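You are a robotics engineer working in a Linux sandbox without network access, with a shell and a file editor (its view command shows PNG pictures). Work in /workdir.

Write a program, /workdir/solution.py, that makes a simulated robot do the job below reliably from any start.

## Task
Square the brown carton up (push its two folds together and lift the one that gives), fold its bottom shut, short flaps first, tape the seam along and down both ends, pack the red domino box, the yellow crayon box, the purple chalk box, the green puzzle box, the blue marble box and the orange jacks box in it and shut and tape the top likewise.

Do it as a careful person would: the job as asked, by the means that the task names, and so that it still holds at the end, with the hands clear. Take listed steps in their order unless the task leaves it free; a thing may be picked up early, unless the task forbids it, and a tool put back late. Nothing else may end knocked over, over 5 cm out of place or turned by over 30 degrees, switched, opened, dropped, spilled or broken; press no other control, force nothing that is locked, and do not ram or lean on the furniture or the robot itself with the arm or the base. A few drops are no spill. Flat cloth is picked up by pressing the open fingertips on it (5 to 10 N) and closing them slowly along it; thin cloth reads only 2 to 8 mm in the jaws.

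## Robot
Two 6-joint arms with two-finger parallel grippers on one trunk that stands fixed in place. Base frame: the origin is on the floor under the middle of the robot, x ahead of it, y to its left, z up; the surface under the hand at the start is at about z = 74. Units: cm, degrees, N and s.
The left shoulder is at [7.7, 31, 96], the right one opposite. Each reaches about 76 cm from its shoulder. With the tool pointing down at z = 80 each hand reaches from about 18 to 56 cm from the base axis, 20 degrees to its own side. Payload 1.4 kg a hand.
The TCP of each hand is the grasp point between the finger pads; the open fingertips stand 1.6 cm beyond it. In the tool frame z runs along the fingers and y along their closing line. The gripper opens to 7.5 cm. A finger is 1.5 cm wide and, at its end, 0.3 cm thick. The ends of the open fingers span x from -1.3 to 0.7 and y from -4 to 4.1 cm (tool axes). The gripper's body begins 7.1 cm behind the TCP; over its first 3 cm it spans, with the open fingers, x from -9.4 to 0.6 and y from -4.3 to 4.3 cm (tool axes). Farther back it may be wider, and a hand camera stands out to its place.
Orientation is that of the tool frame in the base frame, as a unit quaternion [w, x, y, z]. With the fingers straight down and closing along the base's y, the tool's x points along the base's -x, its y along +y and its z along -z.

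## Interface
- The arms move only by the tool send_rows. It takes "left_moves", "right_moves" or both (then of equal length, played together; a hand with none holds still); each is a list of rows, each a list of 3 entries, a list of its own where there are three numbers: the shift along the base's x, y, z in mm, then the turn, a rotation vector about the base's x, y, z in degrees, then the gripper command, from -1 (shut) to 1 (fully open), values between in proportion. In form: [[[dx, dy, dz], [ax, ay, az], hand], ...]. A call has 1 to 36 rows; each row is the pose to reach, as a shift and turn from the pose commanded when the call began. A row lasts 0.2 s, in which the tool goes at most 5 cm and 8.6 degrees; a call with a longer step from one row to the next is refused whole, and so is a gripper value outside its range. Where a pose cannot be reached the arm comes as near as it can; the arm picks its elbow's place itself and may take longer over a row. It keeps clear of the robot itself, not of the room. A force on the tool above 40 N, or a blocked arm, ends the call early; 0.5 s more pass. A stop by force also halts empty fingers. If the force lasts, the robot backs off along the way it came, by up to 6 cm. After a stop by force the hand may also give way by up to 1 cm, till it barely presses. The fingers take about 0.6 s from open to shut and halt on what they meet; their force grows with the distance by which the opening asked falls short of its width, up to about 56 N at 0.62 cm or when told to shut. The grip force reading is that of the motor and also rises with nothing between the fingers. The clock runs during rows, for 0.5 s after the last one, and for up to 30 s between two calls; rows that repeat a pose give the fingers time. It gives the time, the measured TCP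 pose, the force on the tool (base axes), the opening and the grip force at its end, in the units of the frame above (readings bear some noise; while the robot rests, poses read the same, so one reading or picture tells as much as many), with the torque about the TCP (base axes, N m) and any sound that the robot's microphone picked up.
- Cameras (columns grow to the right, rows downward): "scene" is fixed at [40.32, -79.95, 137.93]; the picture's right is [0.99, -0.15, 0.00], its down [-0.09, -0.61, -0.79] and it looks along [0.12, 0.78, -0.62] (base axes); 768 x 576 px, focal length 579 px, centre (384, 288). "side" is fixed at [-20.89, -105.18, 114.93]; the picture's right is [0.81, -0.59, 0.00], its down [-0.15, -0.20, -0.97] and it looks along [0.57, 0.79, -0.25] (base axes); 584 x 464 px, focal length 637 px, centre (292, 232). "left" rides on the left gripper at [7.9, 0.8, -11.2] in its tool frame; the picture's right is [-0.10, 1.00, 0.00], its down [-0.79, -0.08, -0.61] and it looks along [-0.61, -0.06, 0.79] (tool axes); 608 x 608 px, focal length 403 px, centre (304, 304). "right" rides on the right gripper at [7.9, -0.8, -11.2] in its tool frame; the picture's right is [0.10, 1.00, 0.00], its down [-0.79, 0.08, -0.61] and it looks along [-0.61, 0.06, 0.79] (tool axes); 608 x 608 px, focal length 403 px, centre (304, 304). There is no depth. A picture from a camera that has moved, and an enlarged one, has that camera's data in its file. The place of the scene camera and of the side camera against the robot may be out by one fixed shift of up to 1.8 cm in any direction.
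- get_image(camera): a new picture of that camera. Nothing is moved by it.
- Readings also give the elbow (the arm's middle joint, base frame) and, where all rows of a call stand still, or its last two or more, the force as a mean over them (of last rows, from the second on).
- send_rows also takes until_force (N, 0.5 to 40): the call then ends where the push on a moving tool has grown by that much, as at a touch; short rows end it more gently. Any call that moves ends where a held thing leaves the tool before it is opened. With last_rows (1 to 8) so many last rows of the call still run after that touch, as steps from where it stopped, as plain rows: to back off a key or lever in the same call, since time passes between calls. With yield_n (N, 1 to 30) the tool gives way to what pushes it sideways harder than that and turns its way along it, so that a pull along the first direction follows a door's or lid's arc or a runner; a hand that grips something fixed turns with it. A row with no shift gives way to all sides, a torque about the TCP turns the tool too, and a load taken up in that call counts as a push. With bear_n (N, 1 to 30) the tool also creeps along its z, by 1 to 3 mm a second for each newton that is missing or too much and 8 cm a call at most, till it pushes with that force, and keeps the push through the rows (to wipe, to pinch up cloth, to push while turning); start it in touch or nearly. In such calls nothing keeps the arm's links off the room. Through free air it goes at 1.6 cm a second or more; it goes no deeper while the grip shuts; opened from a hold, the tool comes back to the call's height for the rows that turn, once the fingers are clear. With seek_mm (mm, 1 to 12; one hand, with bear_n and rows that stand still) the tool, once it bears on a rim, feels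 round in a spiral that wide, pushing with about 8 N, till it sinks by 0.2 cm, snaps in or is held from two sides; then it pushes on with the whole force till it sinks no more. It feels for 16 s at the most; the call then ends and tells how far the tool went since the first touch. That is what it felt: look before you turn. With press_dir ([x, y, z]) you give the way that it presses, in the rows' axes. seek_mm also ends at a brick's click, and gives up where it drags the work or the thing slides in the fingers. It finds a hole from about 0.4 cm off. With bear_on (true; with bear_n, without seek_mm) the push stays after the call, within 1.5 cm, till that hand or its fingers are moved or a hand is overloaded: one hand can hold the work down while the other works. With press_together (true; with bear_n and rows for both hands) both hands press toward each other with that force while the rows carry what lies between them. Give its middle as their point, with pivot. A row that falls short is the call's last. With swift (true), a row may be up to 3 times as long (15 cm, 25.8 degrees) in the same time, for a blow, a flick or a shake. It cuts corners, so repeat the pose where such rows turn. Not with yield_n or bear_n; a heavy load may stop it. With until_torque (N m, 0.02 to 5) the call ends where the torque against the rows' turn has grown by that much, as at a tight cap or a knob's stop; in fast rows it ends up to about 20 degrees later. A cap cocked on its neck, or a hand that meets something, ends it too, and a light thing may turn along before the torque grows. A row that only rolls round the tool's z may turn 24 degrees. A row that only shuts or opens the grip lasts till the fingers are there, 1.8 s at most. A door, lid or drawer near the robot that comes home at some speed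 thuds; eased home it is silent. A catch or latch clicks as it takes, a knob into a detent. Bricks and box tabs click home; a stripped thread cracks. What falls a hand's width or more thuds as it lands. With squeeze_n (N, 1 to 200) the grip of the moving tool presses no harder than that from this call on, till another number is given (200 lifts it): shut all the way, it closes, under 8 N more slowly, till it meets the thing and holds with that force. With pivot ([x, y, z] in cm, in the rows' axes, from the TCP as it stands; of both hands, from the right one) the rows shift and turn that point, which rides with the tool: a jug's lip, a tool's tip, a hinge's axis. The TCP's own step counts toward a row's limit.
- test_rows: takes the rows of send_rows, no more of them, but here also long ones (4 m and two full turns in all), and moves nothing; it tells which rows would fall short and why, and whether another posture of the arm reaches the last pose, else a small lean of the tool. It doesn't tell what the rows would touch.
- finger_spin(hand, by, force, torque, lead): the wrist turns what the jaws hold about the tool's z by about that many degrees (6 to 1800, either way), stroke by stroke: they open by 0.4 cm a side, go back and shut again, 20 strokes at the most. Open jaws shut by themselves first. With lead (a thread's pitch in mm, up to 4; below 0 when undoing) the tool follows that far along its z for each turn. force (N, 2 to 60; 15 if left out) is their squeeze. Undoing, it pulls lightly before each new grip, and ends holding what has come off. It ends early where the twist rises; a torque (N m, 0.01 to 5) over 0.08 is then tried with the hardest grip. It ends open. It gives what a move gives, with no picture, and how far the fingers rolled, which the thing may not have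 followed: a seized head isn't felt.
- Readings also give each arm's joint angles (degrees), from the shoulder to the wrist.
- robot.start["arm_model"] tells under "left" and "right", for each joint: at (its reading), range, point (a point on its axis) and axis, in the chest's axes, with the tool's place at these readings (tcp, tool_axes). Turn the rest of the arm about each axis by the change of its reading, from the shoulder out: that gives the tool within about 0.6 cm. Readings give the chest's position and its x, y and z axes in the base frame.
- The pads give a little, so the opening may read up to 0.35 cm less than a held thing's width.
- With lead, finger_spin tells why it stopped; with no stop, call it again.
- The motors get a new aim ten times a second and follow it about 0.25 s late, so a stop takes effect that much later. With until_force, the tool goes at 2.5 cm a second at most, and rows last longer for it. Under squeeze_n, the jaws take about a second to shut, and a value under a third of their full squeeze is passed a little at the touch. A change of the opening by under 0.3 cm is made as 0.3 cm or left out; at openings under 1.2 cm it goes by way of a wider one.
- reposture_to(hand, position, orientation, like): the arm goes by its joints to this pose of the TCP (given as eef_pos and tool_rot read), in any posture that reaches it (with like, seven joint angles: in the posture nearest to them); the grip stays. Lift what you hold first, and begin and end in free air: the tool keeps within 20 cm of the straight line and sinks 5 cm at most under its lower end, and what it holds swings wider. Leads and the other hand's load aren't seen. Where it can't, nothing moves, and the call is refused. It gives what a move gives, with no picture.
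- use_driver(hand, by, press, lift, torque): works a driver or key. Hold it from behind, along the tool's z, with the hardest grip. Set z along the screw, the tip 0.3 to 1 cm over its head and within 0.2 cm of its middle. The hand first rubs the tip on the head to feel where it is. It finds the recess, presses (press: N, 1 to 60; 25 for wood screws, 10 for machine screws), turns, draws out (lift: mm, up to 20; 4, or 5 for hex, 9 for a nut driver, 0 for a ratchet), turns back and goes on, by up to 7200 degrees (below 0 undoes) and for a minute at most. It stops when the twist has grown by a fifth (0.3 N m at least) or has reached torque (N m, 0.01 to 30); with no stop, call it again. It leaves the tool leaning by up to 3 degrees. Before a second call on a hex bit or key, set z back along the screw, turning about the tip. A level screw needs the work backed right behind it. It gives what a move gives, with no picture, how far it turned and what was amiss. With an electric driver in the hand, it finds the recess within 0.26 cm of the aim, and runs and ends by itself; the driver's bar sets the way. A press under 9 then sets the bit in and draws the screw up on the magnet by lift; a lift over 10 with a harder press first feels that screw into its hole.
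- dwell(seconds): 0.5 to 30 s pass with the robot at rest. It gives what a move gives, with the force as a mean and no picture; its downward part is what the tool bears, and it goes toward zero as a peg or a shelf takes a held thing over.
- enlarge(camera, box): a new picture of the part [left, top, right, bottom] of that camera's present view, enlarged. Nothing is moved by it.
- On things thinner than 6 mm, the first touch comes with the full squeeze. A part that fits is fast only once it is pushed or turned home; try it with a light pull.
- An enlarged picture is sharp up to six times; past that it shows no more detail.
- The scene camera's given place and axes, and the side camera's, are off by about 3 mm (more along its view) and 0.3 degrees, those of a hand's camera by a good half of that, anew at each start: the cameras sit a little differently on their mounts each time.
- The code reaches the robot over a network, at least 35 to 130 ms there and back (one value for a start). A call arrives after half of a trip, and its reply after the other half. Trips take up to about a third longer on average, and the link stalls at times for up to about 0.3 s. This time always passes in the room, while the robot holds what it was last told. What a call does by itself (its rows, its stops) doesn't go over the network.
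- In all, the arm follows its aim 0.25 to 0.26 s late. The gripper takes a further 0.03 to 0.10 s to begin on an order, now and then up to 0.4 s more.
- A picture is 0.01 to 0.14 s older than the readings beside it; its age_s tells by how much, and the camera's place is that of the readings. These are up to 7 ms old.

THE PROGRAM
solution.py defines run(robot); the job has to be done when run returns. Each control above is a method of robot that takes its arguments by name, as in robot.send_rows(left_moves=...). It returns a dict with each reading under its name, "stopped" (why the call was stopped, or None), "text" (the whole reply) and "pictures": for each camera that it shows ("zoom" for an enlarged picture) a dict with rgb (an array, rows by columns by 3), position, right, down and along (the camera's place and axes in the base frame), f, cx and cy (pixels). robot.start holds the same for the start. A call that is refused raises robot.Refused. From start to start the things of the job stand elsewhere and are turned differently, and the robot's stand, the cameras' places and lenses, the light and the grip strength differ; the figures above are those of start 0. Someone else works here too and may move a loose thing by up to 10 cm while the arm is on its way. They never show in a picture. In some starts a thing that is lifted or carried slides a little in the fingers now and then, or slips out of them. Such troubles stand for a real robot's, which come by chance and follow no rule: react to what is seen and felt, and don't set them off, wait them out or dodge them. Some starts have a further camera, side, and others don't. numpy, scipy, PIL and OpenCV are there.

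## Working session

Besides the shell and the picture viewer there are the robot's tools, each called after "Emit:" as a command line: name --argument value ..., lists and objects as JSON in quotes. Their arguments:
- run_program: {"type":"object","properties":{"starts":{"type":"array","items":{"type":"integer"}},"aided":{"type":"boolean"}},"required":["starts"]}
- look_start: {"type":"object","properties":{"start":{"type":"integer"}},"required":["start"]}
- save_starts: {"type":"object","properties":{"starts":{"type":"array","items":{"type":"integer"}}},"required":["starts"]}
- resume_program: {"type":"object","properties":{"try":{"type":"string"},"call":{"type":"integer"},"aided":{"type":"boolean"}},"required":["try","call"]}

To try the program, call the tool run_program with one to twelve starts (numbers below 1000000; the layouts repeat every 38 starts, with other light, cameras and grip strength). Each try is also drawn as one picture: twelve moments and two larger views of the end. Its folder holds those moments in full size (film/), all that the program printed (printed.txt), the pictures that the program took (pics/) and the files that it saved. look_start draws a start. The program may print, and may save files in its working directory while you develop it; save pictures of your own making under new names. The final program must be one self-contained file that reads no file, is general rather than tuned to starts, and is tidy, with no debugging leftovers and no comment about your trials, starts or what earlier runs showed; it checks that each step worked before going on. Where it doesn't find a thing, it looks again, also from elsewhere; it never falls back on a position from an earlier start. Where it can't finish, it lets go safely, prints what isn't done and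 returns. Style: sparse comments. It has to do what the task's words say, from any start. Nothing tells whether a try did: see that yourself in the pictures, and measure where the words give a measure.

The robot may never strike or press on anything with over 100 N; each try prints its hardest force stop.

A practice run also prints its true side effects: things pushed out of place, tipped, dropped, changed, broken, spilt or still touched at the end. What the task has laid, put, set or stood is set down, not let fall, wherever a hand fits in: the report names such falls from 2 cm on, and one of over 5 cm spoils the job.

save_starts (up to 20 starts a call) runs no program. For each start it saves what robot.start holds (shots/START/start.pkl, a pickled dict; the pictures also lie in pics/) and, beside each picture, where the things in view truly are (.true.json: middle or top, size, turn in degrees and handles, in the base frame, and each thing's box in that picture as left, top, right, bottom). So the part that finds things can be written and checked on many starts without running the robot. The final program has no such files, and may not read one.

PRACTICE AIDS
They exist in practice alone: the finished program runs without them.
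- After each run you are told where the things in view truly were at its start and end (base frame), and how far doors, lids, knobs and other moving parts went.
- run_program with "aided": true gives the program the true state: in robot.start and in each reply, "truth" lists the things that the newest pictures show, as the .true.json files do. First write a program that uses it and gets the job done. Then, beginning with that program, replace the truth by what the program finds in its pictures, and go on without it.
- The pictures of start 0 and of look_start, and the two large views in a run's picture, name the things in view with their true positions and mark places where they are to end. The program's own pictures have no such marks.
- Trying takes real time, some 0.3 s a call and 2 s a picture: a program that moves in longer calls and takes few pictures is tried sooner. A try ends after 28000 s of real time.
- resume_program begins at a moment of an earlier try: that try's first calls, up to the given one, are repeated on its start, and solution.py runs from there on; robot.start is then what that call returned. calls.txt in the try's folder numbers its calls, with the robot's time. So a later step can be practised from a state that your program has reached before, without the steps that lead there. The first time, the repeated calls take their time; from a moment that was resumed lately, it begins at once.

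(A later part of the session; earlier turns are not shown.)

```bash
cd /workdir && cat src2/g_hand.py
```

```text
# ---------------------------------------------------------------- handling

POSTURES = np.array([aim(leaning(rot(Z, way) @ X, lean), rot(Z, spin) @ X) for lean in (0, 15, 30, 45, 60)
                     for way in range(0, 360 if lean else 1, 30) for spin in range(5, 365, 30)])
TOY_SQUEEZE, TOY_WEIGHT, GUN_WEIGHT = 18, 1.2, 4.5


def both(function, *args, **options):
    return {h: function(h, *args, **options) for h in HANDS}


def each(value):
    return {h: value for h in HANDS}


def backed(T, by=1.0):
    """The pose from which a grip is approached."""
    return shifted(T, by * (4.5 * Z - 3.5 * T[:3, 2]))


def toy_grip(size, flip, lean, along, depth):
    """The tool's pose in a toy's frame; the fingers lean away from the camera's side, and reach depth below its top."""
    R = rot(Z, flip) @ aim(leaning(X, lean), -X)
    corner = vec(0.7 if lean > 0 else -1.3, 0, 1.6)
    p = reaching((along, 0, 0), R, vec(-0.3, 0, 1.2))[:3, 3] * (1, 1, 0)
    return pose(p + Z * (max(size[2] - depth, 0.4) - (R @ corner)[2]), R)


class Handler(Lookout):
    """Takes things, puts them down and slides the carton."""

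    def clearance(self, pts, but=()):
        """How far the points keep from the things."""
        near = [(s, T) for name, (s, T) in self.things.items()
                if name not in but and np.linalg.norm(pts - T[:3, 3], axis=1).min() < (12 if name in TOYS else 40)]
        return min([s.clearance(apply(inv(T), pts)).min() for s, T in near], default=9.0)

    def in_the_way(self, shape, T):
        """Whether a thing at this pose lies where the carton needs room."""
        return any(zone.outside(apply(T, shape.rows[:, 0])).min() < 0 for zone in self.zones)

    def ease(self, hand, T, opening, but=()):
        """How well the hand can come to this grip: at least 0 if it can, and 1 with room to spare."""
        arm, stations = self.bot.arm[hand], [T, backed(T, 0.4), backed(T)]
        reach = arm.margin(T, stations[2]) - 2
        if reach < 0:
            return reach - 9
        pts = np.vstack([apply(U, outline(opening)) for U in stations[:2]])
        body = pts[np.tile(outline(opening)[:, 2] < -3, 2)]
        ease = min(1.0, reach / 8, self.clearance(pts, but) - 0.25, body[:, 2].min() - TABLE - 1.5)
        return ease if pts[:, 0].min() > TRUNK_FRONT + 5 else min(ease, arm.from_trunk(arm.ik(T)[0]) - 0.7)

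    def take(self, hand, name, plan, squeeze, width, weight):
        """Grips a thing and lifts it a little. plan() gives the grip in its frame, the opening, and the grip's skew."""
        bot, arm = self.bot, self.bot.arm[hand]
        for _ in range(5):
            grip, opening, skew = plan()
            shape, T = self.things[name]
            bot.jaws(**{hand: opening}, rows=2)
            bot.make_way(hand, T @ skew @ grip)
            bot.travel(hand, backed(T @ skew @ grip))
            bot.settle(hand, tries=1)
            seen = locate([bot.view(hand)], shape, T, 1.5, 10)
            if not seen.sure:
                self.find(name)
                continue
            self.things[name] = shape, seen.T
            if gap(seen.T, T)[0] > 1.2 or gap(seen.T, T)[1] > 8:
                continue
            goal = seen.T @ skew @ grip
            bot.move(**{hand: backed(goal, 0.5)})
            bot.settle(hand, within=0.15)
            bot.move(**{hand: goal}, step=1.0)
            bot.settle(hand, within=0.3, tries=2 * int(bot.miss(hand)[2] < 1.5))
            if np.linalg.norm(bot.miss(hand)) < 0.9:
                bot.jaws(**{hand: 0}, squeeze=squeeze, rows=7)
                if abs(bot.width(hand) - width + 0.1) < 0.5:
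                    slid_by = inv(skew) @ inv(seen.T) @ bot.read(hand)
                    arm.carry(shape, shifted(grip, (slid_by[:3, 3] - grip[:3, 3]) * (1, 0, 1)), weight)
                    self.held[hand] = name, *self.things.pop(name), opening
                    bot.move(**{hand: shifted(goal, 3.5 * Z)}, step=1.2)
                    return
                bot.jaws(**{hand: opening})
            bot.move(**{hand: backed(goal)})
            self.find(name)
        raise Failure(f"the {name} cannot be gripped")

    def release(self, hand, T, opening):
        """Lowers what the hand holds till it rests at T, and opens."""
        bot, arm = self.bot, self.bot.arm[hand]
        goal = T @ arm.grip
        bot.move(**{hand: shifted(goal, 1.5 * Z)}, step=1.5)
        bot.settle(hand, tries=2)
        bot.move(**{hand: goal}, step=0.5)
        arm.weight = 0.0
        bot.press(**{hand: -1.0 * Z}, rows=3)
        bot.press(**{hand: 0 * Z}, rows=1)
        bot.jaws(**{hand: opening}, rows=4)
        name, shape, _, _ = self.held.pop(hand)
        self.things[name] = shape, T
        arm.carry()

    def as_planned(self, name, grip, opening, skew=np.eye(4)):
        """A plan for taking a thing that holds as long as the thing stays as it is now."""
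        shape, T = self.things[name]

        def plan():
            if self.things[name][0] is not shape or (np.array(gap(self.where(name), T)) > (2.5, 10)).any():
                raise Moved(f"the {name} has moved")
            return grip, opening, skew

        return plan

    def put(self, hand, T, opening, away=None):
        bot, arm = self.bot, self.bot.arm[hand]
        goal = T @ arm.grip
        bot.make_way(hand, goal)
        bot.travel(hand, shifted(goal, 4.5 * Z), step=2.5)
        self.release(hand, T, opening)
        bot.move(**{hand: backed(goal) if away is None else shifted(goal, away)}, step=1.5)

    def find(self, name):
        if name == "gun":
            self.search(name, [GUN, *FALLEN_GUNS], HANDS[::-1])
            return
        (a, b, c), before = TOYS[name], self.where(name)
        shapes = [toy(name, size) for size in ((a, b, c), (a, c, b), (b, c, a))]
        self.search(name, shapes, HANDS if before[1, 3] > 0 else HANDS[::-1])
        shape, T = self.things[name]
        self.things[name] = shape, slid(T, (0, 0, 180 * (T[:3, 0] @ before[:3, 0] < 0)))

    def find_fallen(self, name):
        self.find(name)

    def let_go(self):
        """Eases off, sets down what the hands hold, and looks for what has slipped out of them."""
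        bot, fallen = self.bot, []
        for hand, arm in bot.arm.items():
            if hand in self.held:
                bot.jaws(**{hand: 0})
                if bot.width(hand) < 1.0:
                    name, shape, _, _ = self.held.pop(hand)
                    T = bot.read(hand) @ inv(arm.grip)
                    self.things[name] = shape, placed(T[0, 3], T[1, 3], yaw_of(T))
                    fallen.append(name)
            if hand not in self.held:
                arm.carry()
                bot.jaws(**{hand: max(bot.width(hand), 3.0 * (bot.width(hand) > 0.1))})
            arm.goal, arm.trim = bot.read(hand), np.zeros(6)
            with suppress(Failure):
                bot.press(**{hand: 0 * Z})
        for hand in HANDS:
            bot.back_off(hand)
        for name in fallen:
            self.find_fallen(name)
        for hand, (_, _, T, opening) in list(self.held.items()):
            self.put(hand, T, opening)

    def toy_grips(self, hand, name):
        """Ways to grip the toy, the best first: their merit, the grip, the opening and the skew."""
        (shape, T), found = self.things[name], []
        size, arm = shape.size, self.bot.arm[hand]
        for twist, tilt in ((0, 0), (12, 0), (-12, 0), (0, 9), (0, -9), (12, 9), (-12, 9), (12, -9), (-12, -9)):
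            skew = pose(Z * 3 * sind(abs(tilt)), rot(Z, twist) @ rot(X, tilt))
            for flip, lean, along, depth in product((0, 180), (-15, 0, 15, 30, 42, 52), (0, -1, 1), (2.6, 1.6)):
                grip = toy_grip(size, flip, lean, along * (size[0] / 2 - 2.2), depth)
                if arm.margin(T @ skew @ grip) < 2:
                    continue
                for spare in (2.2, 1.3)[:1 + (twist == 0)]:
                    opening = min(7.5, size[1] + spare + abs(twist) / 20)
                    ease = self.ease(hand, T @ skew @ grip, opening, [name])
                    cost = abs(twist) / 30 + abs(tilt) / 20 + abs(lean) / 150 + 0.2 * abs(along) - 0.15 * (depth + spare)
                    if ease > -0.4:
                        found.append((min(ease, 0.7) * (1 if ease > 0 else 5) - cost, grip, opening, skew))
            if len(found) > 30 and max(f[0] for f in found) > 1:
                break
        return sorted(found, key=lambda f: -f[0])

    def poking(self, hand, points, but):
        """The hand's poses, all turned alike, with a shut fingertip on each of the points; or None."""
        arm = self.bot.arm[hand]
        away = unit((np.mean(points, 0) - arm.base) * (1, 1, 0))
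        for least, lean, spin in product((5, 0.5), (20, 32, 42, 50, 56, 62), (0, 80, -80)):
            R = aim(leaning(away, lean), rot(Z, spin) @ -away)
            poses = [reaching(p, R, vec(0.7 * cosd(spin), 0, 1.6)) for p in points]
            body = np.vstack([apply(T, outline(0.0)[outline(0.0)[:, 2] < -3]) for T in poses])
            if arm.margin(*poses, shifted(poses[0], 2.5 * Z)) > least:
                trunk = min(arm.from_trunk(arm.ik(T)[0]) for T in poses)
                if body[:, 2].min() > TABLE + 2 and self.clearance(body, but) > 0.8 and trunk > 1:
                    return poses
        return None

    def drag(self, paths, force):
        """Presses the fingertips down on something, and draws it along by their friction."""
        bot = self.bot
        bot.move(**{h: shifted(path[0], 1.3 * Z) for h, path in paths.items()})
        bot.settle(*paths, tries=1)
        bot.move(**{h: path[0] for h, path in paths.items()}, push={h: -force * Z for h in paths}, rows=4)
        bot.move(**{h: path[1:] + path[-1:] for h, path in paths.items()}, step=0.9)
        lags = {h: -bot.miss(h) * (1, 1, 0) for h in paths}
        bot.move(**{h: shifted(path[-1], lags[h]) for h, path in paths.items()}, rows=3)
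        bot.move(**{h: path[-1] for h, path in paths.items()}, rows=2)
        bot.move(**{h: shifted(path[-1], 4.5 * Z) for h, path in paths.items()}, push={h: 0 * Z for h in paths}, rows=5)

    def draw_near(self, name):
        """Drags a thing closer that lies beyond a grip, or a toy over onto its face if it stands on a narrow side."""
        bot, (shape, T) = self.bot, self.things[name]
        hand = min(HANDS, key=lambda h: np.linalg.norm(bot.arm[h].base - T[:3, 3]))
        home = unit((bot.arm[hand].base - T[:3, 3]) * (1, 1, 0))
        ways = [far * rot(Z, a) @ home for far in (9, 6) for a in (0, 25, -25, 50, -50)]
        if name in TOYS and shape.size != TOYS[name]:
            ways = [side * (shape.size[2] + 1) * T[:3, 1] for side in (1, -1)]
        way = max(ways, key=lambda d: min(2.0, *(self.clearance(self.corners(name) + t * d, [name]) for t in (0.5, 1))))
        top = T[:3, 3] + shape.corners[:, 2].max() * Z + (0.5 if name in TOYS else -2.2) * home
        path = self.poking(hand, [top, top + way], [name])
        expect(path, f"the {name} is out of reach")
        bot.jaws(**{hand: 0}, rows=2)
        bot.make_way(hand, path[0])
        bot.travel(hand, shifted(path[0], 4 * Z + 3 * home))
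        self.drag({hand: path}, 4 if name in TOYS else 9)
        self.things[name] = shape, shifted(T, way)
        self.find(name)

    def free_places(self, name, xs, ys, yaws, zones=(), shape=None):
        """Poses on the table for a thing, each with its distance from the others and from the zones."""
        rim, places = (shape or self.things[name][0]).rows[::2, 0], []
        for x, y, yaw in product(xs, ys, yaws):
            T = placed(x, y, yaw)
            pts = apply(T, rim)
            if self.table.inset(pts) > 1.0 and all(zone.outside(pts).min() > 0.7 for zone in zones):
                places.append((self.clearance(pts, [name]), T))
        return places

    def move_toy(self, name, places):
        """Brings a toy to the first of these places that a hand can serve."""
        for _ in range(4):
            options = sorted(((g[0] + 0.2 * (h == "left"), h, *g[1:]) for h in HANDS for g in self.toy_grips(h, name)),
                             key=lambda o: -o[0])[:40]
            choice = next(((o, T) for least in (0.7, 0) for first in (options[:8], options[8:]) for T in places()
                           for o in first if self.ease(o[1], T @ o[2], o[3], [name]) >= least), None)
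            if choice is None:
                self.draw_near(name)
                continue
            (_, hand, grip, opening, skew), target = choice
            plan = self.as_planned(name, grip, opening, skew)
            self.take(hand, name, plan, TOY_SQUEEZE, self.things[name][0].size[1], TOY_WEIGHT)
            return self.put(hand, target, opening)
        raise Failure(f"the {name} box cannot be moved")

    def approach(self, **poses):
        """Brings the hands near the carton, and makes sure that it is still where it was."""
        self.bot.make_way(*next(iter(poses.items())))
        for hand, T in poses.items():
            self.bot.travel(hand, T)
        shape, T = self.things["carton"]
        views = [self.bot.view("scene", T[:3, 3] + shape.middle * Z, 28)] + [self.bot.view(h) for h in poses]
        near, far = locate(views, shape, T, 1, 4), locate(views, shape, T, 10, 12)
        if far.fair and far.merit > near.merit - 0.05:
            if gap(T, far.T)[0] > 1.6 or gap(T, far.T)[1] > 5:
                self.things["carton"] = shape, far.T
                raise Moved("the carton has moved")

    def lay_out(self, place):
        """Drags the flat carton to a place, with its length across the robot."""
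        for _ in range(8):
            T = self.where("carton")
            turn = wrap(-90 - yaw_of(T))
            if np.linalg.norm(T[:2, 3] - place) < 2 and abs(turn) < 5:
                return
            frames = [blend(T, placed(*place, yaw_of(T) + np.clip(turn, -65, 65)), t) for t in np.linspace(0, 1, 7)]
            for bearing, ahead in ((125, 0), (100, 0), (145, 0), (100, 5), (90, 8)):
                way, off = frames[3][:3, :3].T @ rot(Z, bearing) @ X, ahead * T[0, :3] + 0.9 * Z
                paths = {h: self.poking(h, [apply(F, r * way + off) for F in frames], ["carton"])
                         for h, r in (("left", 10), ("right", -8.5))}
                if all(paths.values()):
                    break
            expect(all(paths.values()), "the hands cannot reach the carton")
            self.bot.jaws(left=0, right=0, rows=2)
            self.approach(**{h: shifted(path[0], 4.5 * Z) for h, path in paths.items()})
            self.drag(paths, 3.5)
            self.things["carton"] = FLAT, frames[-1]
            self.see_carton(reach=3, turn=12, free=HANDS)
        raise Failure("the carton does not slide")

    def fingering(self, hand, frames, normal, half, height):
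        """The hand's poses, one for each frame of the carton, with a fingertip on the middle of this face."""
        arm, top = self.bot.arm[hand], self.things["carton"][0].corners[:, 2].max()
        pts = outline(0.0) - FINGERTIP
        far = np.linalg.norm(pts, axis=1)
        middle = blend(frames[0], frames[-1], 0.5)
        choices = []
        for follow in (1.0, 0.5, 0.0)[:1 + 2 * (gap(frames[0], frames[-1])[1] > 10)]:
            poses, scores = [], []
            for T in frames:
                R = rot(Z, (1 - follow) * wrap(yaw_of(middle) - yaw_of(T))) @ POSTURES
                p = pts @ R.transpose(0, 2, 1)
                z = p[..., 2] + height
                out = -np.where((far < 2.5) & (z < top), p @ normal, 9).min(1)
                room = np.minimum(np.maximum(p @ normal + out[:, None], z - top), z)
                scores.append((room / np.minimum(far, 9).clip(1))[:, far > 2.5].min(1))
                poses.append((R, np.outer(half + out, normal) + height * Z))
            for i, score in enumerate(np.min(scores, 0)):
                if score > 0.08:
                    choices.append((min(score, 0.4), [T @ reaching(p[i], R[i]) for T, (R, p) in zip(frames, poses)]))
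        best = (-np.inf, None)
        for score, path in sorted(choices, key=lambda c: -c[0]):
            if 50 * score + 15 < best[0]:
                break
            above = shifted(path[0], 5 * Z + 2.5 * frames[0][:3, :3] @ normal)
            after = shifted(path[-1], 2.5 * frames[-1][:3, :3] @ normal)
            merit = 50 * score + min(15, arm.margin(path[0], path[-1])) - 3 * abs(path[0][2, 2] + 0.8)
            if merit > best[0] and arm.margin(above, *path) > 2:
                qs = [arm.ik(T)[0] for T in (above, *path, after)]
                room = min(self.clearance(apply(T, outline(0.0)), ["carton"]) for T in path)
                if np.abs(np.diff(qs, axis=0)).max() < 60 and min(map(arm.from_trunk, qs)) > 1:
                    best = max(best, (merit + 10 * min(0, room - 1), path), key=lambda b: b[0])
        return best[1]

    def clamp(self, normal, goal):
        """One stroke: presses the fingertips on two opposite faces and takes the carton to the goal."""
        bot, (shape, T) = self.bot, self.things["carton"]
        half = (vec(LONG, WIDE, 0) + BOARD) @ np.abs(normal)
        count = 1 + int(np.ceil(max(gap(T, goal)[1] / 23, gap(T, goal)[0] / 12, 1)))
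        frames = [blend(T, goal, t) for t in np.linspace(0, 1, count)]
        normals = {"left": normal, "right": -normal}
        paths = {h: self.fingering(h, frames, n, half, shape.middle - 0.7) for h, n in normals.items()}
        if not all(paths.values()):
            return False

        def outward(hand, i):
            return frames[i][:3, :3] @ normals[hand]

        def hands(i, out, up=0.0):
            return {h: shifted(paths[h][i], out * outward(h, i) + up * Z) for h in HANDS}

        def squeeze(i):
            push = {h: -force * outward(h, i) for h in HANDS}
            share = min(bot.arm[h].strength(paths[h][i], 1.3 * push[h]) for h in HANDS)
            return {h: share * push[h] for h in HANDS}

        force = 5 if shape.limp else (3.5 + 0.3 * half) * (1.3 if shape.roll == 90 else 1)
        bot.jaws(left=0, right=0, rows=2)
        self.approach(**hands(0, 2.5, 5))
        bot.move(**hands(0, 1.5), step=1.5)
        bot.settle(*HANDS)
        bot.move(**hands(0, 0), push=squeeze(0), rows=6)
        out, i = np.mean([bot.miss(h) @ outward(h, 0) for h in HANDS]), 0
        stations = [(k, 1.0) for k in range(1, count - 1)] + [(count - 1, t) for t in (0.5, 0.8, 1.0)]
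        for i, t in stations if abs(out) < 1.3 else []:
            lag = {h: -bot.miss(h) * (1, 1, 0) * (i == count - 1 and t > 0.5) for h in HANDS}
            goals = {h: blend(hands(i - 1, out, 0.8)[h], U, t) for h, U in hands(i, out, 0.8).items()}
            self.things["carton"] = shape, blend(frames[i - 1], frames[i], t)
            bot.move(**{h: shifted(U, lag[h]) for h, U in goals.items()}, step=1.0, turn=4,
                     push={h: (1 - t) * squeeze(i - 1)[h] + t * squeeze(i)[h] for h in HANDS})
        bot.move(**hands(i, out + 0.5), push=each(0 * Z), rows=5)
        bot.move(**{h: [hands(i, 2.5)[h], hands(i, 2.5, 5)[h]] for h in HANDS}, step=1.5)
        self.see_carton(reach=3, turn=12, free=HANDS)
        return True

    def slide(self, place, half_turn=False, within=(1.5, 4.0)):
        """Slides the carton to a place, with its length across the robot."""
        shape, T = self.things["carton"]
        turn = (120 - yaw_of(T)) % 360 - 30 if half_turn else wrap(-90 - yaw_of(T), 180)
        for count in range(10):
            T = self.where("carton")
            slack = 1 + 0.4 * np.clip(count - 3 * half_turn, 0, 3)
            if np.linalg.norm(T[:2, 3] - place) < slack * within[0] and abs(turn) < slack * within[1]:
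                self.things["carton"] = shape, T if T[1, 0] < 0 else slid(T, (0, 0, 180))
                return
            strokes = []
            for normal, most in product((X, -X, Y, -Y)[:4 if shape.roll % 180 else 2], (46, 32, 18)):
                bearing = wrap(yaw_of(T) + atand(normal[1], normal[0]) - 90)
                step = np.clip(bearing + turn, -most, most) - bearing
                if abs(bearing) < 62 and (abs(turn - step) < max(abs(turn) - 8, 0.1) or abs(turn) < within[1]):
                    strokes.append((abs(turn - step) + abs(bearing) / 10, normal, step))
            strokes.sort(key=lambda s: s[0])
            goals = [(n, placed(*(T[:2, 3] + t * (place - T[:2, 3])), yaw_of(T) + step))
                     for t in (1, 0.5) for _, n, step in strokes]
            expect(any(self.clamp(*g) for g in goals), "the hands cannot reach round the carton")
            turn -= wrap(yaw_of(self.where("carton")) - yaw_of(T))
        raise Failure("the carton does not slide")
```

```bash
cd /workdir && cat src2/h_gun.py
```

```text
# ---------------------------------------------------------------- the tape gun

TAPING_GRIP = pose(HANDLE, aim(leaning(X, 15), X))


def handle_grips():
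    """Grips from above for carrying the gun, the steadiest first."""
    for flip, lean, along in product((1, -1), (15, 28, 40, 50, 0, -15, -30, -42), (-9.5, -11.5, -14, -16.5)):
        corner = vec(0.7 if lean * flip >= 0 else -1.3, 0, 1.6)
        grip = reaching((along, HANDLE[1], 0.7), aim(leaning(X, lean), -flip * X), corner)
        if GUN.parts[0].outside(apply(grip, outline(2.2))).min() > 0.3 and grip[0, 3] > -17:
            yield grip


CARRYING_GRIPS = sorted(handle_grips(), key=lambda grip: grip[0, 3] < -16)


class Gunner(Handler):
    """Moves the tape gun, and lays tape with it."""

    def gun_grips(self, T, least=0.0, among=CARRYING_GRIPS):
        return [grip for grip in among if self.ease("right", T @ grip, 5.5, ["gun"]) >= least]

    def move_gun(self, places):
        """Carries the gun to the first of these places that one grip serves, or else to where it is easier to take."""
        now = self.where("gun")
        grips = {least: self.gun_grips(now, least) for least in (0.5, 0)}
        if not grips[0]:
            return self.draw_near("gun")

        def first(places):
            return next(((grip, T) for T in places for least in grips for grip in self.gun_grips(T, least, grips[least])), None)

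        def halfway():
            found = self.free_places("gun", (38, 44, 50), (-48, -54, -60), range(-60, 61, 20))
            found.sort(key=lambda p: abs(yaw_of(p[1]) + 25) / 10 - min(p[0], 4))
            return (T for room, T in found if room > 1.5 and gap(T, now)[1] > 15)

        choice = first(places) or first(halfway())
        expect(choice, "there is no place within reach for the tape gun")
        self.take("right", "gun", self.as_planned("gun", choice[0], 5.5), 200, 2.2, GUN_WEIGHT)
        self.put("right", choice[1], 5.5)
        self.see_gun()

    def tip_gun_over(self):
        """Pushes the gun, which stands on an edge, over onto its plate."""
        bot, (shape, T) = self.bot, self.things["gun"]
        way = -(T @ shape.frame)[:3, 2]
        path = self.poking("right", [apply(T @ shape.frame, 7.8 * Z) + 3.4 * Z], [])
        expect(path, "the fallen tape gun is out of reach")
        bot.jaws(right=0, rows=2)
        bot.make_way("right", path[0])
        bot.travel("right", shifted(path[0], 5 * Z - 2 * way))
        bot.move(right=path[0], step=1.5)
        bot.move(right=shifted(path[0], 8.5 * way), step=0.7)
        bot.move(right=shifted(path[0], 4 * way + 7 * Z))
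        self.things["gun"] = GUN, shifted(T, 8 * way)
        self.find("gun")

    def turn_gun_up(self):
        """Takes the gun, which lies hub down, by its handle and stands it on the rim of its roll."""
        (shape, now), edge = self.things["gun"], tape_gun(-100, 5)
        grips = [shape.frame @ turned(G, rot(X, 180), (0, HANDLE[1], 2.9)) for G in CARRYING_GRIPS]
        grips = [G for G in grips if self.ease("right", now @ G, 5.5, ["gun"]) >= 0]
        places = self.free_places("gun", np.arange(32, 66, 4), np.arange(-72, -30, 4), range(0, 360, 20), shape=edge)
        places.sort(key=lambda p: np.linalg.norm(p[1][:2, 3] - (45, -55)) - 3 * min(p[0], 7))
        ends = [T @ edge.frame @ inv(shape.frame) for room, T in places if room > 3]
        grip, end = next(((G, T) for least in (0.5, 0) for T in ends for G in grips[:4]
                          if self.ease("right", T @ G, 7.5, ["gun"]) >= least), (None, None))
        if grip is None:
            return self.draw_near("gun")
        self.take("right", "gun", self.as_planned("gun", grip, 5.5), 200, 2.2, GUN_WEIGHT)
        self.put("right", end, 7.5, away=Z - 7 * (end @ grip)[:3, 2])
        self.find("gun")

    def right_gun(self):
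        for _ in range(6):
            if self.things["gun"][0] is GUN:
                return
            self.turn_gun_up() if self.things["gun"][0].roll == 180 else self.tip_gun_over()
        raise Failure("the tape gun does not come to lie on its plate")

    def see_gun(self):
        seen = locate([self.bot.view("right")], GUN, self.where("gun"), 3, 15)
        if seen.sure:
            self.things["gun"] = GUN, seen.T
        else:
            self.find("gun")

    def gun_ready(self, T, least=0.0):
        return self.ease("right", T @ TAPING_GRIP, 5.5, ["gun"]) >= least and not self.in_the_way(GUN, T)

    def stage_gun(self):
        """Lays the gun out of the way, turned so that the wrist can take it for taping."""
        for _ in range(6):
            self.right_gun()
            now = self.where("gun")
            if self.gun_ready(now):
                return
            places = self.free_places("gun", np.arange(32, 66, 3), np.arange(-76, -44, 3), (10, 22, 35, -110, -125), self.zones)
            near = self.gun_home if gap(now, self.gun_home)[0] > 12 else now
            places.sort(key=lambda p: gap(p[1], near)[0] + gap(p[1], near)[1] / 8 - 3 * min(p[0], 4))
            self.move_gun(T for least in (0.9, 0.3) for room, T in places if room > 1.5 and self.gun_ready(T, least))
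        raise Failure("the tape gun cannot be laid ready")

    def return_gun(self):
        if self.gun_home is None:
            return
        for _ in range(6):
            self.right_gun()
            off = gap(*(T @ pose((-4, -1, 0)) for T in (self.where("gun"), self.gun_home)))
            if off[0] < 2 and off[1] < 10:
                return
            self.move_gun([self.gun_home])
        raise Failure("the tape gun is not back in its place")

    def pick_gun(self):
        def plan():
            if self.things["gun"][0] is not GUN or not self.gun_ready(self.where("gun")):
                raise Moved("the tape gun has moved")
            return TAPING_GRIP, 5.5, np.eye(4)

        self.take("right", "gun", plan, 200, 2.2, GUN_WEIGHT)
        self.sit_gun(self.bot.arm["right"].grip)

    def rest_gun(self):
        self.put("right", *self.held["right"][2:])
        self.see_gun()

    def sit_gun(self, grip):
        self.bot.arm["right"].carry(GUN, grip, GUN_WEIGHT, apply(inv(grip), ROLLER))

    def see_gun_held(self):
        """Sees how the gun, held upright, sits between the pads."""
        bot, arm = self.bot, self.bot.arm["right"]
        views = [bot.view("right")]
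        tool = bot.read("right")
        guess = tool @ inv(arm.grip)
        views.append(bot.view("scene", guess[:3, 3], 20))

        def slip(T, x):
            return nudged(tool, x) @ inv(tool) @ T

        def fit(x, z, turn):
            start = slip(guess, vec(x, 0, z, 0, turn, 0))
            return Sighting(views, GUN, start, (1.2, 0.8, 0.5, 0.3, 0.2), slip, (0.5, 0.15, 0.5, 1.5, 5, 1.5))

        seen = max((fit(*x) for x in product((0, -1.2, 1.2), (0, -0.8, 0.8), (0, -7, 7, -16, 16))),
                   key=lambda s: s.share + min(s.count, 80) / 200 - 0.01 * gap(s.T, guess)[1])
        expect(seen.share > 0.5 and seen.count > 25, "the tape gun is not to be seen in the hand")
        self.sit_gun(inv(seen.T) @ tool)

    def strip(self, B, force, midway):
        """Rolls tape up the right end wall and along the seam to past its middle. B lies amid the upper hinges."""
        bot, arm, u = self.bot, self.bot.arm["right"], B[:3, 0]
        wall, top, aside = LONG + BOARD + 0.9, 1.3, 0.0

        def roller_at(x, z, tilt):
            down, axle = leaning(-u, tilt), np.cross(u, Z)
            R = np.column_stack([down, np.cross(axle, down), axle])
            return reaching(apply(B, (x, aside, z)), R, ROLLER) @ arm.grip

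        def go(x, z, tilt=12, push=(0, 0), step=0.6, rows=2, steer=0.6):
            nonlocal aside
            pushes = {"right": push[0] * u + push[1] * Z, "left": bot.arm["left"].push[2] * Z - 0.6 * push[0] * u}
            bot.move(right=roller_at(x, z, tilt), push=pushes, step=step, turn=4, rows=rows)
            at = apply(inv(B), bot.tip("right"))
            aside = np.clip(aside - steer * at[1], -2, 2)
            return at

        def up_the_wall():
            go(wall + 2.5, -6.2, step=1.5, steer=0)
            bot.settle("right")
            bot.heard = ""
            edge, ahead = go(wall, -6.2, push=(-1, 0))[0], 0.0
            for z, share in ((-6.4, 0.6), (-6.4, 1), (-4.6, 1), (-3, 1), (-1.6, 1), (-0.5, 0.9), (top - 0.9, 0.7)):
                at = go(np.clip(edge, wall - 2, wall + 2), z - ahead, push=(-share * force, share * (z < 0)))
                if at[2] > 0:
                    break
                edge, ahead = at[0], np.clip(ahead + 0.7 * (at[2] - z) * (z > -6), -1, 2)
                expect(abs(edge - wall) < 2.5, "the roller is not on the carton's wall")
            return edge

        bot.travel("right", roller_at(wall + 6, -5, 12), step=2.5)
        self.see_gun_held()
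        for shift in (0, 1.5, -3):
            B, aside = B @ pose(shift * Y), 0.0
            edge = up_the_wall()
            if "rip" in bot.heard:
                go(edge - 0.2, top + 1.1, push=(-0.5, 0))
                go(edge - 2.1, top + 0.9)
                at = go(edge - 2.1, top, push=(-1, -force - 1), rows=5)
                for x, tilt in ((8.5, 15), (6.5, 15), (4.5, 15), (2, 22), (0, 25), (-2, 25)):
                    expect(at[2] > -1.5, "the roller is not on the carton")
                    if x == 2:
                        midway()
                    rips = bot.heard.count("rip")
                    at = go(x, np.clip(at[2], top - 1, top + 1), tilt, push=(-1.5, -force - 3))
                    force = min(force + (bot.heard.count("rip") == rips), 8)
                go(at[0], at[2], 30, steer=0, rows=4)
                go(at[0], at[2] + 4, 35, steer=0, step=1)
                go(8, 10, 30, step=2, steer=0)
                break
            go(edge, -1, steer=0)
            go(edge + 2.5, -1, steer=0, step=1)
        go(19, 7, 20, step=2, steer=0)
        self.see_gun_held()

    def tape_seen(self, B, views):
        """How far tape runs from the top's right edge: down the end wall, and along the seam."""
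        runs = []
        for way, normal, length in ((-Z, X, 7), (-X, Z, 21.5)):
            steps = np.arange(0.8, length, 0.5)
            line = apply(B, (LONG + BOARD) * X + steps[:, None, None] * way + np.outer((-4.5, -1.1, 1.1, 4.5), Y))
            taped = np.zeros(len(steps), bool)
            for view in views:
                if unit(apply(inv(B), view.T[:3, 3]) - LONG * X) @ normal > 0.15:
                    pixels = view.project(line)
                    tint = np.log(view.sample(view.rgb, pixels) + 0.01) @ (1, 0, -1)
                    card = np.where(view.sample(view.free, pixels[:, ::3]) > 0.99, tint[:, ::3], 9).min(1)
                    middle = np.where(view.sample(view.free, pixels[:, 1:3]) > 0.99, tint[:, 1:3], 0).max(1)
                    taped |= (middle > card + 0.2) & (card > 0.1)
            bare = ~(taped[:-1] | taped[1:])
            runs.append(steps[np.append(bare, True).argmax()])
        return runs
```

```bash
cd /workdir && cat src2/d_bot.py
```

```text
# ---------------------------------------------------------------- motion

FINGER = np.array([(0.7, 0, 1.6), (-1.3, 0, 1.6), (0.7, 0.3, 1.6), (-1.3, 0.3, 1.6), (0.7, 0, -0.5), (-3.2, 0, -0.5),
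                   (-1, 1.0, -0.5), (0.7, 0, -3), (-5.6, 0, -3), (-1.5, 2.0, -3), (0.7, 0, -6.5), (-8.8, 0, -6.5),
                   (-0.5, 3.3, -6.5), (-4, 3.5, -6.5)])
PALM = np.array([(x, y, z) for x in (-9.4, -4.4, 0.6) for y in (-4.5, 0, 4.5) for z in (-7.1, -11)])
LENS, SIGHT = vec(7.9, 0, -11.2), unit(vec(-0.61, 0, 0.79))
FINGER_EDGES = [(0, 4), (4, 7), (7, 10), (1, 5), (5, 8), (8, 11), (2, 6), (3, 6), (6, 9), (9, 12), (9, 13), (13, 11)]
MOST_LEAD = 9.9
TRUNK_FRONT, TRUNK_TOP = 18.0, 87.0
TRUNK = np.array(list(product((-8, TRUNK_FRONT), (-40, 40), (80, TRUNK_TOP))))


@lru_cache(maxsize=None)
def outline(opening):
    """Points strewn over the hand, in the tool's frame."""
    finger = np.vstack([np.linspace(FINGER[i], FINGER[j], 4) for i, j in FINGER_EDGES]) + (0, opening / 2, 0)
    camera = LENS + 1.6 * np.vstack([np.eye(3), -np.eye(3)])
    neck = [(-4.4 + 3.8 * cosd(a), 3.8 * sind(a), z) for a in range(0, 360, 45) for z in (-14, -18)]
    return np.vstack([finger, finger * (1, -1, 1), PALM, camera, np.linspace(LENS, (1, 0, -12), 4), neck])


class Arm(Linkage):
    """What one arm is meant to do, and the command that makes its soft joints do it."""

    def __init__(self, hand):
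        super().__init__(hand)
        self.name, self.nominal, self.mount = hand, Linkage(hand), np.zeros(6)
        self.goal = self.sent = self.turning = None
        self.adrift = False
        self.opening, self.push, self.way, self.trim = 7.5, np.zeros(3), np.zeros(6), np.zeros(6)
        self.lag = np.array([-STICTION, STICTION])
        self.carry()

    def carry(self, shape=None, grip=np.eye(4), weight=0.0, tip=FINGERTIP):
        """What the hand holds, the tool's pose in that thing's frame, its weight and the tool's point that counts."""
        self.load = apply(inv(grip), shape.rows[::3, 0]) if shape else np.zeros((0, 3))
        self.grip, self.weight, self.tip = grip, weight, tip

    def strength(self, T, push):
        """The share of this push that the arm can give before it counts as blocked."""
        q = self.ik(T)[0]
        return min(1.0, MOST_LEAD / (gap(self.fk(q + self.give(q, push, self.tip)), self.fk(q))[0] + 1e-6))

    def command(self, T, push):
        q, push = self.ik(T)[0], push * self.strength(T, push)
        moved = np.abs(q - self.turning) > 0.15
        self.way = np.where(moved, np.sign(q - self.turning), self.way)
        self.turning = np.where(moved, q, self.turning)
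        lead = self.give(q, push, self.tip)
        if self.weight:
            lead += self.give(q, Z * self.weight, apply(inv(self.grip), 2.5 * Z))
        q = np.clip(q + lead + self.trim + np.where(self.way > 0, self.lag[1], self.lag[0]), Q_LOW, Q_HIGH)
        q[2] = max(q[2], FORE_BEND + 6)
        return self.nominal.fk(q)

    def learn(self, before, now):
        """Notes by how much each joint has stopped short of its command, after a move through free air."""
        short = np.clip(self.nominal.ik(self.sent)[0] - now, -2.5, 2.5)
        for side, sign in enumerate((-1, 1)):
            telling = (self.way == sign) & ((now - before) * sign > 2)
            self.lag[side] += 0.35 * telling * (short - self.lag[side])

    def pieces(self, q, opening):
        """The arm as convex pieces, each of points and a radius."""
        shoulder, elbow, pitch, wrist, T = self.chain(q)
        fingers = [(apply(T, (FINGER + (0, opening / 2, 0)) * (1, s, 1)), 0.0) for s in (-1, 1)]
        links = ((apply(T, (-4.4, 0, -12)), wrist, 3.8, 2), (wrist, pitch, 4.6, 3), (pitch, elbow, 3.8, 6),
                 (elbow, shoulder, 4.3, 6), (apply(T, LENS), apply(T, (1, 0, -13)), 1.6, 3))
        return fingers + [(apply(T, PALM), 0.0)] + [(np.linspace(a, b, n), r) for a, b, r, n in links]

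    def from_trunk(self, q):
        balls = self.balls(q)
        balls = balls[np.linalg.norm(balls[:, :3] - self.base, axis=1) > 12]
        off = balls[:, [0, 2]] - (TRUNK_FRONT, TRUNK_TOP)
        return (np.linalg.norm(off.clip(0), axis=1) + off.max(1).clip(None, 0) - balls[:, 3] / 2).min()

    def balls(self, q, opening=None):
        pieces = self.pieces(q, self.opening if opening is None else opening) + [(apply(self.fk(q), self.load), 0.0)]
        return np.vstack([np.column_stack([pts, np.full(len(pts), r)]) for pts, r in pieces])


def distance(balls, others):
    return (np.linalg.norm(balls[:, None, :3] - others[:, :3], axis=2) - balls[:, 3:] - others[:, 3]).min()


class Bot:
    """Moves the hands through poses given in the base frame, and takes pictures."""

    def __init__(self, robot):
        self.robot, self.last, self.heard = robot, robot.start, ""
        self.arm = {h: Arm(h) for h in HANDS}
        self.scene, self.scene_error = robot.start["pictures"]["scene"], np.zeros(6)
        self.obstacles, self.gains, self.table = {}, {}, None
        for h, arm in self.arm.items():
            arm.opening, arm.turning = self.width(h), self.joints(h)
            arm.sent, arm.goal = self.reported(h), self.read(h)

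    def reported(self, hand):
        w, x, y, z = self.last[hand + "_tool_rot"]
        return pose(self.last[hand + "_eef_pos"], Rotation.from_quat([x, y, z, w]).as_matrix())

    def joints(self, hand):
        return self.arm[hand].nominal.ik(self.reported(hand))[0]

    def read(self, hand):
        return self.arm[hand].fk(self.joints(hand))

    def goal(self, hand):
        return self.arm[hand].goal

    def width(self, hand):
        return float(self.last[hand + "_gripper_width"])

    def tip(self, hand):
        return apply(self.read(hand), self.arm[hand].tip)

    def miss(self, hand):
        return self.tip(hand) - apply(self.goal(hand), self.arm[hand].tip)

    def idle(self, hands=HANDS):
        return [h for h in hands if not np.any(self.arm[h].push)]

    def cramped(self, hand, T):
        """Whether this command takes the arm close to the trunk or to the other arm."""
        return self.room(hand, self.arm[hand].nominal.ik(T)[0], but=("table", *self.obstacles)) < 1.5

    def send(self, rows, opening=None, **options):
        """Sends commands as they are, splitting long steps. Returns the reason if they were cut short."""
        rows = {h: [self.arm[h].sent] + r for h, r in rows.items()}
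        fine = {h: [] for h in rows}
        for i in range(1, len(next(iter(rows.values())))):
            steps = np.array([gap(r[i - 1], r[i]) for r in rows.values()]) / (4.9, 8.4)
            n = max(1, int(np.ceil(steps.max())))
            for h, r in rows.items():
                fine[h] += [blend(r[i - 1], r[i], (k + 1) / n) for k in range(n)]
        count, grips = len(next(iter(fine.values()))), {}
        for h in fine:
            arm = self.arm[h]
            old, arm.opening = arm.opening, (opening or {}).get(h, arm.opening)
            grips[h] = np.clip(2 * np.linspace(old, arm.opening, count + 1)[1:] / 7.5 - 1, -1, 1)
        for first in range(0, count, 36):
            moves = {}
            for h, r in fine.items():
                arm = self.arm[h]
                moves[h + "_moves"] = [[(10 * (T[:3, 3] - arm.sent[:3, 3])).tolist(),
                                        to_rotvec(T[:3, :3] @ arm.sent[:3, :3].T).tolist(), float(grip)]
                                       for T, grip in zip(r[first:first + 36], grips[h][first:])]
            try:
                if any(self.cramped(h, T) for h, r in fine.items() for T in r[first:first + 36][::-2]):
                    verdict = self.robot.test_rows(**moves)["text"]
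                    expect("fall short" not in verdict, verdict)
                self.last = self.robot.send_rows(**moves, **options)
            except self.robot.Refused as refusal:
                raise Failure(f"a move was refused: {refusal}")
            for h, r in fine.items():
                self.arm[h].sent = r[first:first + 36][-1]
            self.heard += "".join(line for line in self.last["text"].splitlines() if line.startswith("heard"))
            why = self.last["stopped"] or "; ".join(str(v) for k, v in self.last.items() if "out of reach" in k)
            if why and not self.resume(why, min(36, count - first)):
                halted, meant = HANDS if self.last["stopped"] else list(fine), {h: self.arm[h].sent for h in HANDS}
                for h in halted:
                    lag = 0 if self.last["stopped"] else np.where(self.arm[h].way > 0, *self.arm[h].lag[::-1])
                    self.arm[h].sent, self.arm[h].adrift = self.arm[h].nominal.fk(self.joints(h) + lag), True
                # a pinched flap that turns on its crease is reported as lost, though the jaws still have it
                lost = re.search(r"row (\d+) \((\w+) hand\).*left the tool", why)
                if lost and not self.arm[lost[2]].weight and self.width(lost[2]) > 0.1:
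                    done = min(first + int(lost[1]), count - 1)
                    return self.send({h: fine.get(h, [meant[h]] * count)[done:] for h in HANDS}, **options)
                for h in halted:
                    self.arm[h].goal, self.arm[h].push, self.arm[h].trim = self.read(h), np.zeros(3), np.zeros(6)
                return why
        return None

    def resume(self, why, rows):
        """A soft wrist that ends a call under a light load passes for blocked; then the commands are given anew."""
        blocked = re.search(rf"row {rows} \((\w+) hand\): the arm was blocked", why)
        arm = blocked and self.arm[blocked[1]]
        if not arm or not (arm.weight or np.any(arm.push)) or np.linalg.norm(self.miss(arm.name)) > 4.5:
            return False
        for hand in (OTHER[arm.name], arm.name):
            self.anchor(hand)
        return not any(arm.adrift for arm in self.arm.values())

    def anchor(self, hand):
        """After the robot has changed a command by itself: sets it to the one that is on record here."""
        arm = self.arm[hand]
        arm.adrift, (x, y, z, w) = True, Rotation.from_matrix(arm.sent[:3, :3]).as_quat()
        with suppress(self.robot.Refused):
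            self.last = self.robot.reposture_to(hand=hand, position=arm.sent[:3, 3].tolist(), orientation=[w, x, y, z],
                                                like=self.last[hand + "_joint angles"])
            arm.adrift = bool(self.last["stopped"])

    def press_together(self, force, rows):
        """For a moment, presses the shut hands toward each other harder than commands alone can."""
        still = [[[0, 0, 0], [0, 0, 0], -1]] * rows
        self.last = self.robot.send_rows(left_moves=still, right_moves=still, bear_n=force, press_together=True)
        for hand in HANDS:
            self.anchor(hand)

    def play(self, poses, push=None, **options):
        """One row for each pose; a hand's push changes evenly to the new one on the way."""
        poses = {**{h: [self.goal(h)] for h in push or {}}, **poses}
        count, rows = max(len(p) for p in poses.values()), {}
        for h, path in poses.items():
            arm = self.arm[h]
            old, new = arm.push, np.asarray((push or {}).get(h, arm.push), float)
            rows[h] = [arm.command(path[min(i, len(path) - 1)], old + (new - old) * (i + 1) / count)
                       for i in range(count)]
            arm.goal, arm.push = path[-1], new
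        why = self.send(rows, **options)
        if why:
            raise Failure(why)

    def move(self, step=2.5, turn=6.0, rows=1, **ways):
        """Straight lines through each hand's waypoints; the hands pass their waypoints together."""
        options = {k: ways.pop(k) for k in list(ways) if k not in HANDS}
        ways = {h: [self.goal(h)] + (w if isinstance(w, list) else [w]) for h, w in ways.items()}
        poses = {h: [] for h in ways}
        for i in range(1, max(len(w) for w in ways.values())):
            ends = {h: (w[min(i - 1, len(w) - 1)], w[min(i, len(w) - 1)]) for h, w in ways.items()}
            n = max(max(gap(*e)[0] / step, gap(*e)[1] / turn) for e in ends.values())
            n = max(rows, int(np.ceil(n - 1e-6)))
            for h, e in ends.items():
                poses[h] += [self.arm[h].eased(blend(*e, (k + 1) / n), self.arm[h].tip) for k in range(n)]
        if not options and self.idle(poses) == list(poses):
            poses = {h: path + path[-1:] * 2 for h, path in poses.items()}
        self.play(poses, **options)

    def press(self, rows=4, **forces):
        self.play({h: [self.goal(h)] * rows for h in forces}, forces)

    def settle(self, *hands, within=0.2, tries=3):
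        """In free air: trims the commands until the tips are where they are meant to be."""
        for _ in range(tries):
            off = [h for h in hands if np.linalg.norm(self.miss(h)) > within]
            if not off:
                break
            for h in off:
                arm = self.arm[h]
                error = arm.ik(arm.goal)[0] - self.joints(h)
                error[np.abs(error) < 0.2 * STICTION + 0.05] = 0
                reverse = error * arm.way < 0
                arm.trim = np.clip(arm.trim + np.where(reverse, 0.3, 0.9) * error, -2.5, 2.5)
                arm.way = np.where(error != 0, np.sign(error), arm.way)
            self.play({h: [self.goal(h)] * 2 for h in off})

    def creep(self, hand, path):
        """In free air, pose by pose: what the joints fall short by at each is added to the next command."""
        arm = self.arm[hand]
        for T in path:
            self.move(**{hand: T}, step=1.4, turn=3.5)
            if np.linalg.norm(self.miss(hand)) < 2.5:
                arm.trim = np.clip(arm.trim + 0.75 * (arm.ik(arm.goal)[0] - self.joints(hand)), -3, 3)

    def back_off(self, hand):
        """Takes the hand away from what it is close to."""
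        arm = self.arm[hand]
        for way in (3.2 * Z - 2.5 * arm.goal[:3, 2], 5 * Z, 5 * Z + 2 * X, 4 * Z + 4 * X):
            arm.goal = self.read(hand)
            if self.room(hand, self.joints(hand)) > 2:
                return
            with suppress(Failure):
                return self.move(**{hand: shifted(arm.goal, way)}, step=1.2)

    def jaws(self, rows=4, squeeze=None, **widths):
        """Sets the openings, in cm."""
        for h, w in widths.items():
            self.arm[h].opening = w
        options = {} if squeeze is None else {"squeeze_n": squeeze}
        if widths:
            self.send({h: [self.arm[h].sent] * rows for h in widths}, **options)

    def room(self, hand, q, opening=None, but=()):
        """How far the arm, at these joint angles, keeps from all else, and its load from the table's edge."""
        arm, other = self.arm[hand], self.arm[OTHER[hand]]
        balls = arm.balls(q, opening)
        gaps = [distance(balls, other.balls(other.ik(other.goal)[0])) - 4.5, arm.from_trunk(q)]
        gaps += [(shape.clearance(apply(inv(T), balls[:, :3])) - balls[:, 3]).min()
                 for name, (shape, T) in self.obstacles.items() if name not in but]
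        if "table" not in but:
            gaps.append((balls[:, 2] - balls[:, 3]).min() - TABLE - 3)
            if arm.weight:
                gaps.append(self.table.inset([(arm.fk(q) @ inv(arm.grip))[:3, 3]]) - 3)
        return min(gaps)

    def route(self, hand, stations, step):
        arm, path = self.arm[hand], [stations[0]]
        for a, b in zip(stations, stations[1:]):
            probe = [arm.fk(a + (b - a) * t) for t in np.linspace(0, 1, 5)]
            n = 4 * max(max(gap(A, B)[0] / step, gap(A, B)[1] / (2 * step)) for A, B in zip(probe, probe[1:]))
            path += list(np.linspace(a, b, int(np.ceil(n)) + 1)[1:])
        return path

    def travel(self, hand, goal, step=3.5):
        """Goes by the joints, over or round whatever is in the way."""
        arm = self.arm[hand]
        ends = [self.goal(hand), arm.eased(goal, arm.tip)]
        if arm.margin(ends[1]) < -1:
            raise Failure(f"the {hand} hand cannot reach {goal[:3, 3].round()}")
        qs = [arm.ik(T)[0] for T in ends]
        tight = [min(self.room(hand, q), 2.5) - 0.3 for q in qs]

        def aside(T, up, back, out=0):
            U = shifted(T, up * Z + back * unit((arm.base - T[:3, 3]) * (1, 1, 0)) + out * arm.side * Y)
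            return arm.ik(arm.eased(U, arm.tip))[0]

        def slack(path, floor):
            least = np.inf
            for i, q in enumerate(path):
                wanted = min(2.5, tight[0] + 0.5 * i, tight[1] + 0.5 * (len(path) - 1 - i))
                least = min(least, self.room(hand, q) - wanted)
                if least < floor:
                    break
            return least

        detours = [(0, 0), (5, 0), (10, 0), (16, 2), (3, 9), (11, 10), (20, 10), (8, 18), (3, 2, 16)]
        best = (-np.inf, None)
        for first, second in sorted(((a, b) for a in detours for b in detours), key=lambda p: sum(p[0] + p[1])):
            vias = [aside(T, *d) for T, d in zip(ends, (first, second)) if any(d)]
            if all((q > Q_LOW).all() and (q < Q_HIGH).all() for q in vias):
                path = self.route(hand, [qs[0], *vias, qs[1]], step)
                best = max(best, (slack(path, best[0]), path), key=lambda b: b[0])
                if best[0] >= 0:
                    break
        if best[0] < -2:
            raise Failure(f"the {hand} hand finds no free way to {goal[:3, 3].round()}")
        if arm.adrift:
            self.anchor(hand)
        arm.trim = np.zeros(6)
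        self.play({hand: [arm.fk(q) for q in best[1][1:]] + [ends[1]] * 3})
        if not arm.weight and not arm.adrift:
            arm.learn(best[1][max(-5, -len(best[1]))], self.joints(hand))

    def veil(self, hand, q, points):
        """The share of the points that the arm, at these joint angles, hides from the scene camera."""
        balls, eye = self.arm[hand].balls(q), np.asarray(self.scene["position"])
        rays = (points - eye) / np.linalg.norm(points - eye, axis=1, keepdims=True)
        off = np.linalg.norm(np.cross(balls[:, None, :3] - eye, rays), axis=2)
        return (off < 1.25 * balls[:, 3:] + 2.5).any(0).mean()

    def rests(self, hand):
        """Joint angles at which the hand is up and out of the way."""
        arm = self.arm[hand]
        turns = [rot(Z, arm.side * azimuth) for azimuth in range(-30, 76, 15)]
        poses = [pose(arm.base + R @ vec(r, 0, 6), R @ aim(leaning(X, 10), -X)) for R in turns for r in (19, 28)]
        return [q for q, _ in map(arm.ik, poses) if self.room(hand, q) > 5]

    def stand_back(self, points, hands=HANDS):
        """Takes the hands up and out of the scene camera's way to the points."""
        for h in self.idle(hands):
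            arm = self.arm[h]
            now = arm.ik(arm.goal)[0]
            choices = [now] * int(self.room(h, now) > 3) + self.rests(h)
            if choices:
                q = min(choices, key=lambda q: self.veil(h, q, points) + 0.002 * gap(arm.fk(q), arm.goal)[0])
                if q is not now:
                    self.travel(h, arm.fk(q))

    def make_way(self, hand, *poses):
        """Takes the other arm back if it is near the hand's way through these poses."""
        arm, other = self.arm[hand], self.arm[OTHER[hand]]
        stations = [arm.ik(arm.eased(T, arm.tip))[0] for T in (arm.goal, *poses)]
        way = np.vstack([arm.balls(a + t * (b - a)) for a, b in zip(stations, stations[1:]) for t in (0.5, 0.75, 1)])
        if self.idle([other.name]) and distance(way, other.balls(other.ik(other.goal)[0])) < 7.5:
            rest = max(self.rests(other.name), default=None,
                       key=lambda q: min(12, distance(way, other.balls(q))) - 0.02 * gap(other.fk(q), other.goal)[0])
            if rest is not None:
                self.travel(other.name, other.fk(rest))

    def picture(self, camera, around=None, radius=0.0):
        """A new picture; of the scene camera, enlarged about a point."""
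        if camera in HANDS:
            self.last = self.robot.dwell(seconds=0.5)
        if around is None or camera != "scene":
            return self.robot.get_image(camera=camera)["pictures"][camera]
        whole = View(self.scene, camera_pose(self.scene))
        height, width = whole.free.shape
        half = np.array([4 / 3, 1]) * whole.f * radius / np.linalg.norm(around - whole.T[:3, 3])
        half *= min(1.0, width / 2 / half[0], height / 2 / half[1])
        middle = np.clip(whole.project(around), half, (width, height) - half)
        box = [int(c) for c in (*(middle - half), *(middle + half))]
        return self.robot.enlarge(camera=camera, box=box)["pictures"]["zoom"]

    def lens(self, view):
        """The true pose of a view's camera, as far as the errors of the robot are known."""
        if view.camera not in HANDS:
            return nudged(view.given, self.scene_error)
        arm = self.arm[view.camera]
        return nudged(arm.fk(view.joints) @ inv(arm.nominal.fk(view.joints)) @ view.given, arm.mount)

    def view(self, camera, around=None, radius=0.0, picture=None):
        picture = picture or self.picture(camera, around, radius)
        view = View(picture, camera_pose(picture))
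        view.camera, view.given = camera, view.T
        view.joints = self.joints(camera) if camera in HANDS else None
        view.T = self.lens(view)
        for h, arm in self.arm.items():
            pieces = arm.pieces(self.joints(h), self.width(h))
            for pts, radius in pieces[:3] if h == camera else pieces:
                view.cover(pts, 1.25 * radius + (0.6 if h == camera else 1.2))
        if self.gains.get(camera) is None:
            self.gains[camera] = view.cast()
        view.develop(np.ones(3) if self.gains[camera] is None else self.gains[camera])
        return view


def camera_pose(picture):
    left, _, right = np.linalg.svd(np.column_stack([picture[k] for k in ("right", "down", "along")]).astype(float))
    return pose(picture["position"], left @ right)


def watching(target, eye, side):
    """The tool's pose with its camera at the eye and the target in the free upper half of the picture."""
    sight = rot(Y, 14) @ SIGHT
    return reaching(eye, aim(np.asarray(target) - eye, side) @ aim(sight, X).T, LENS)
```

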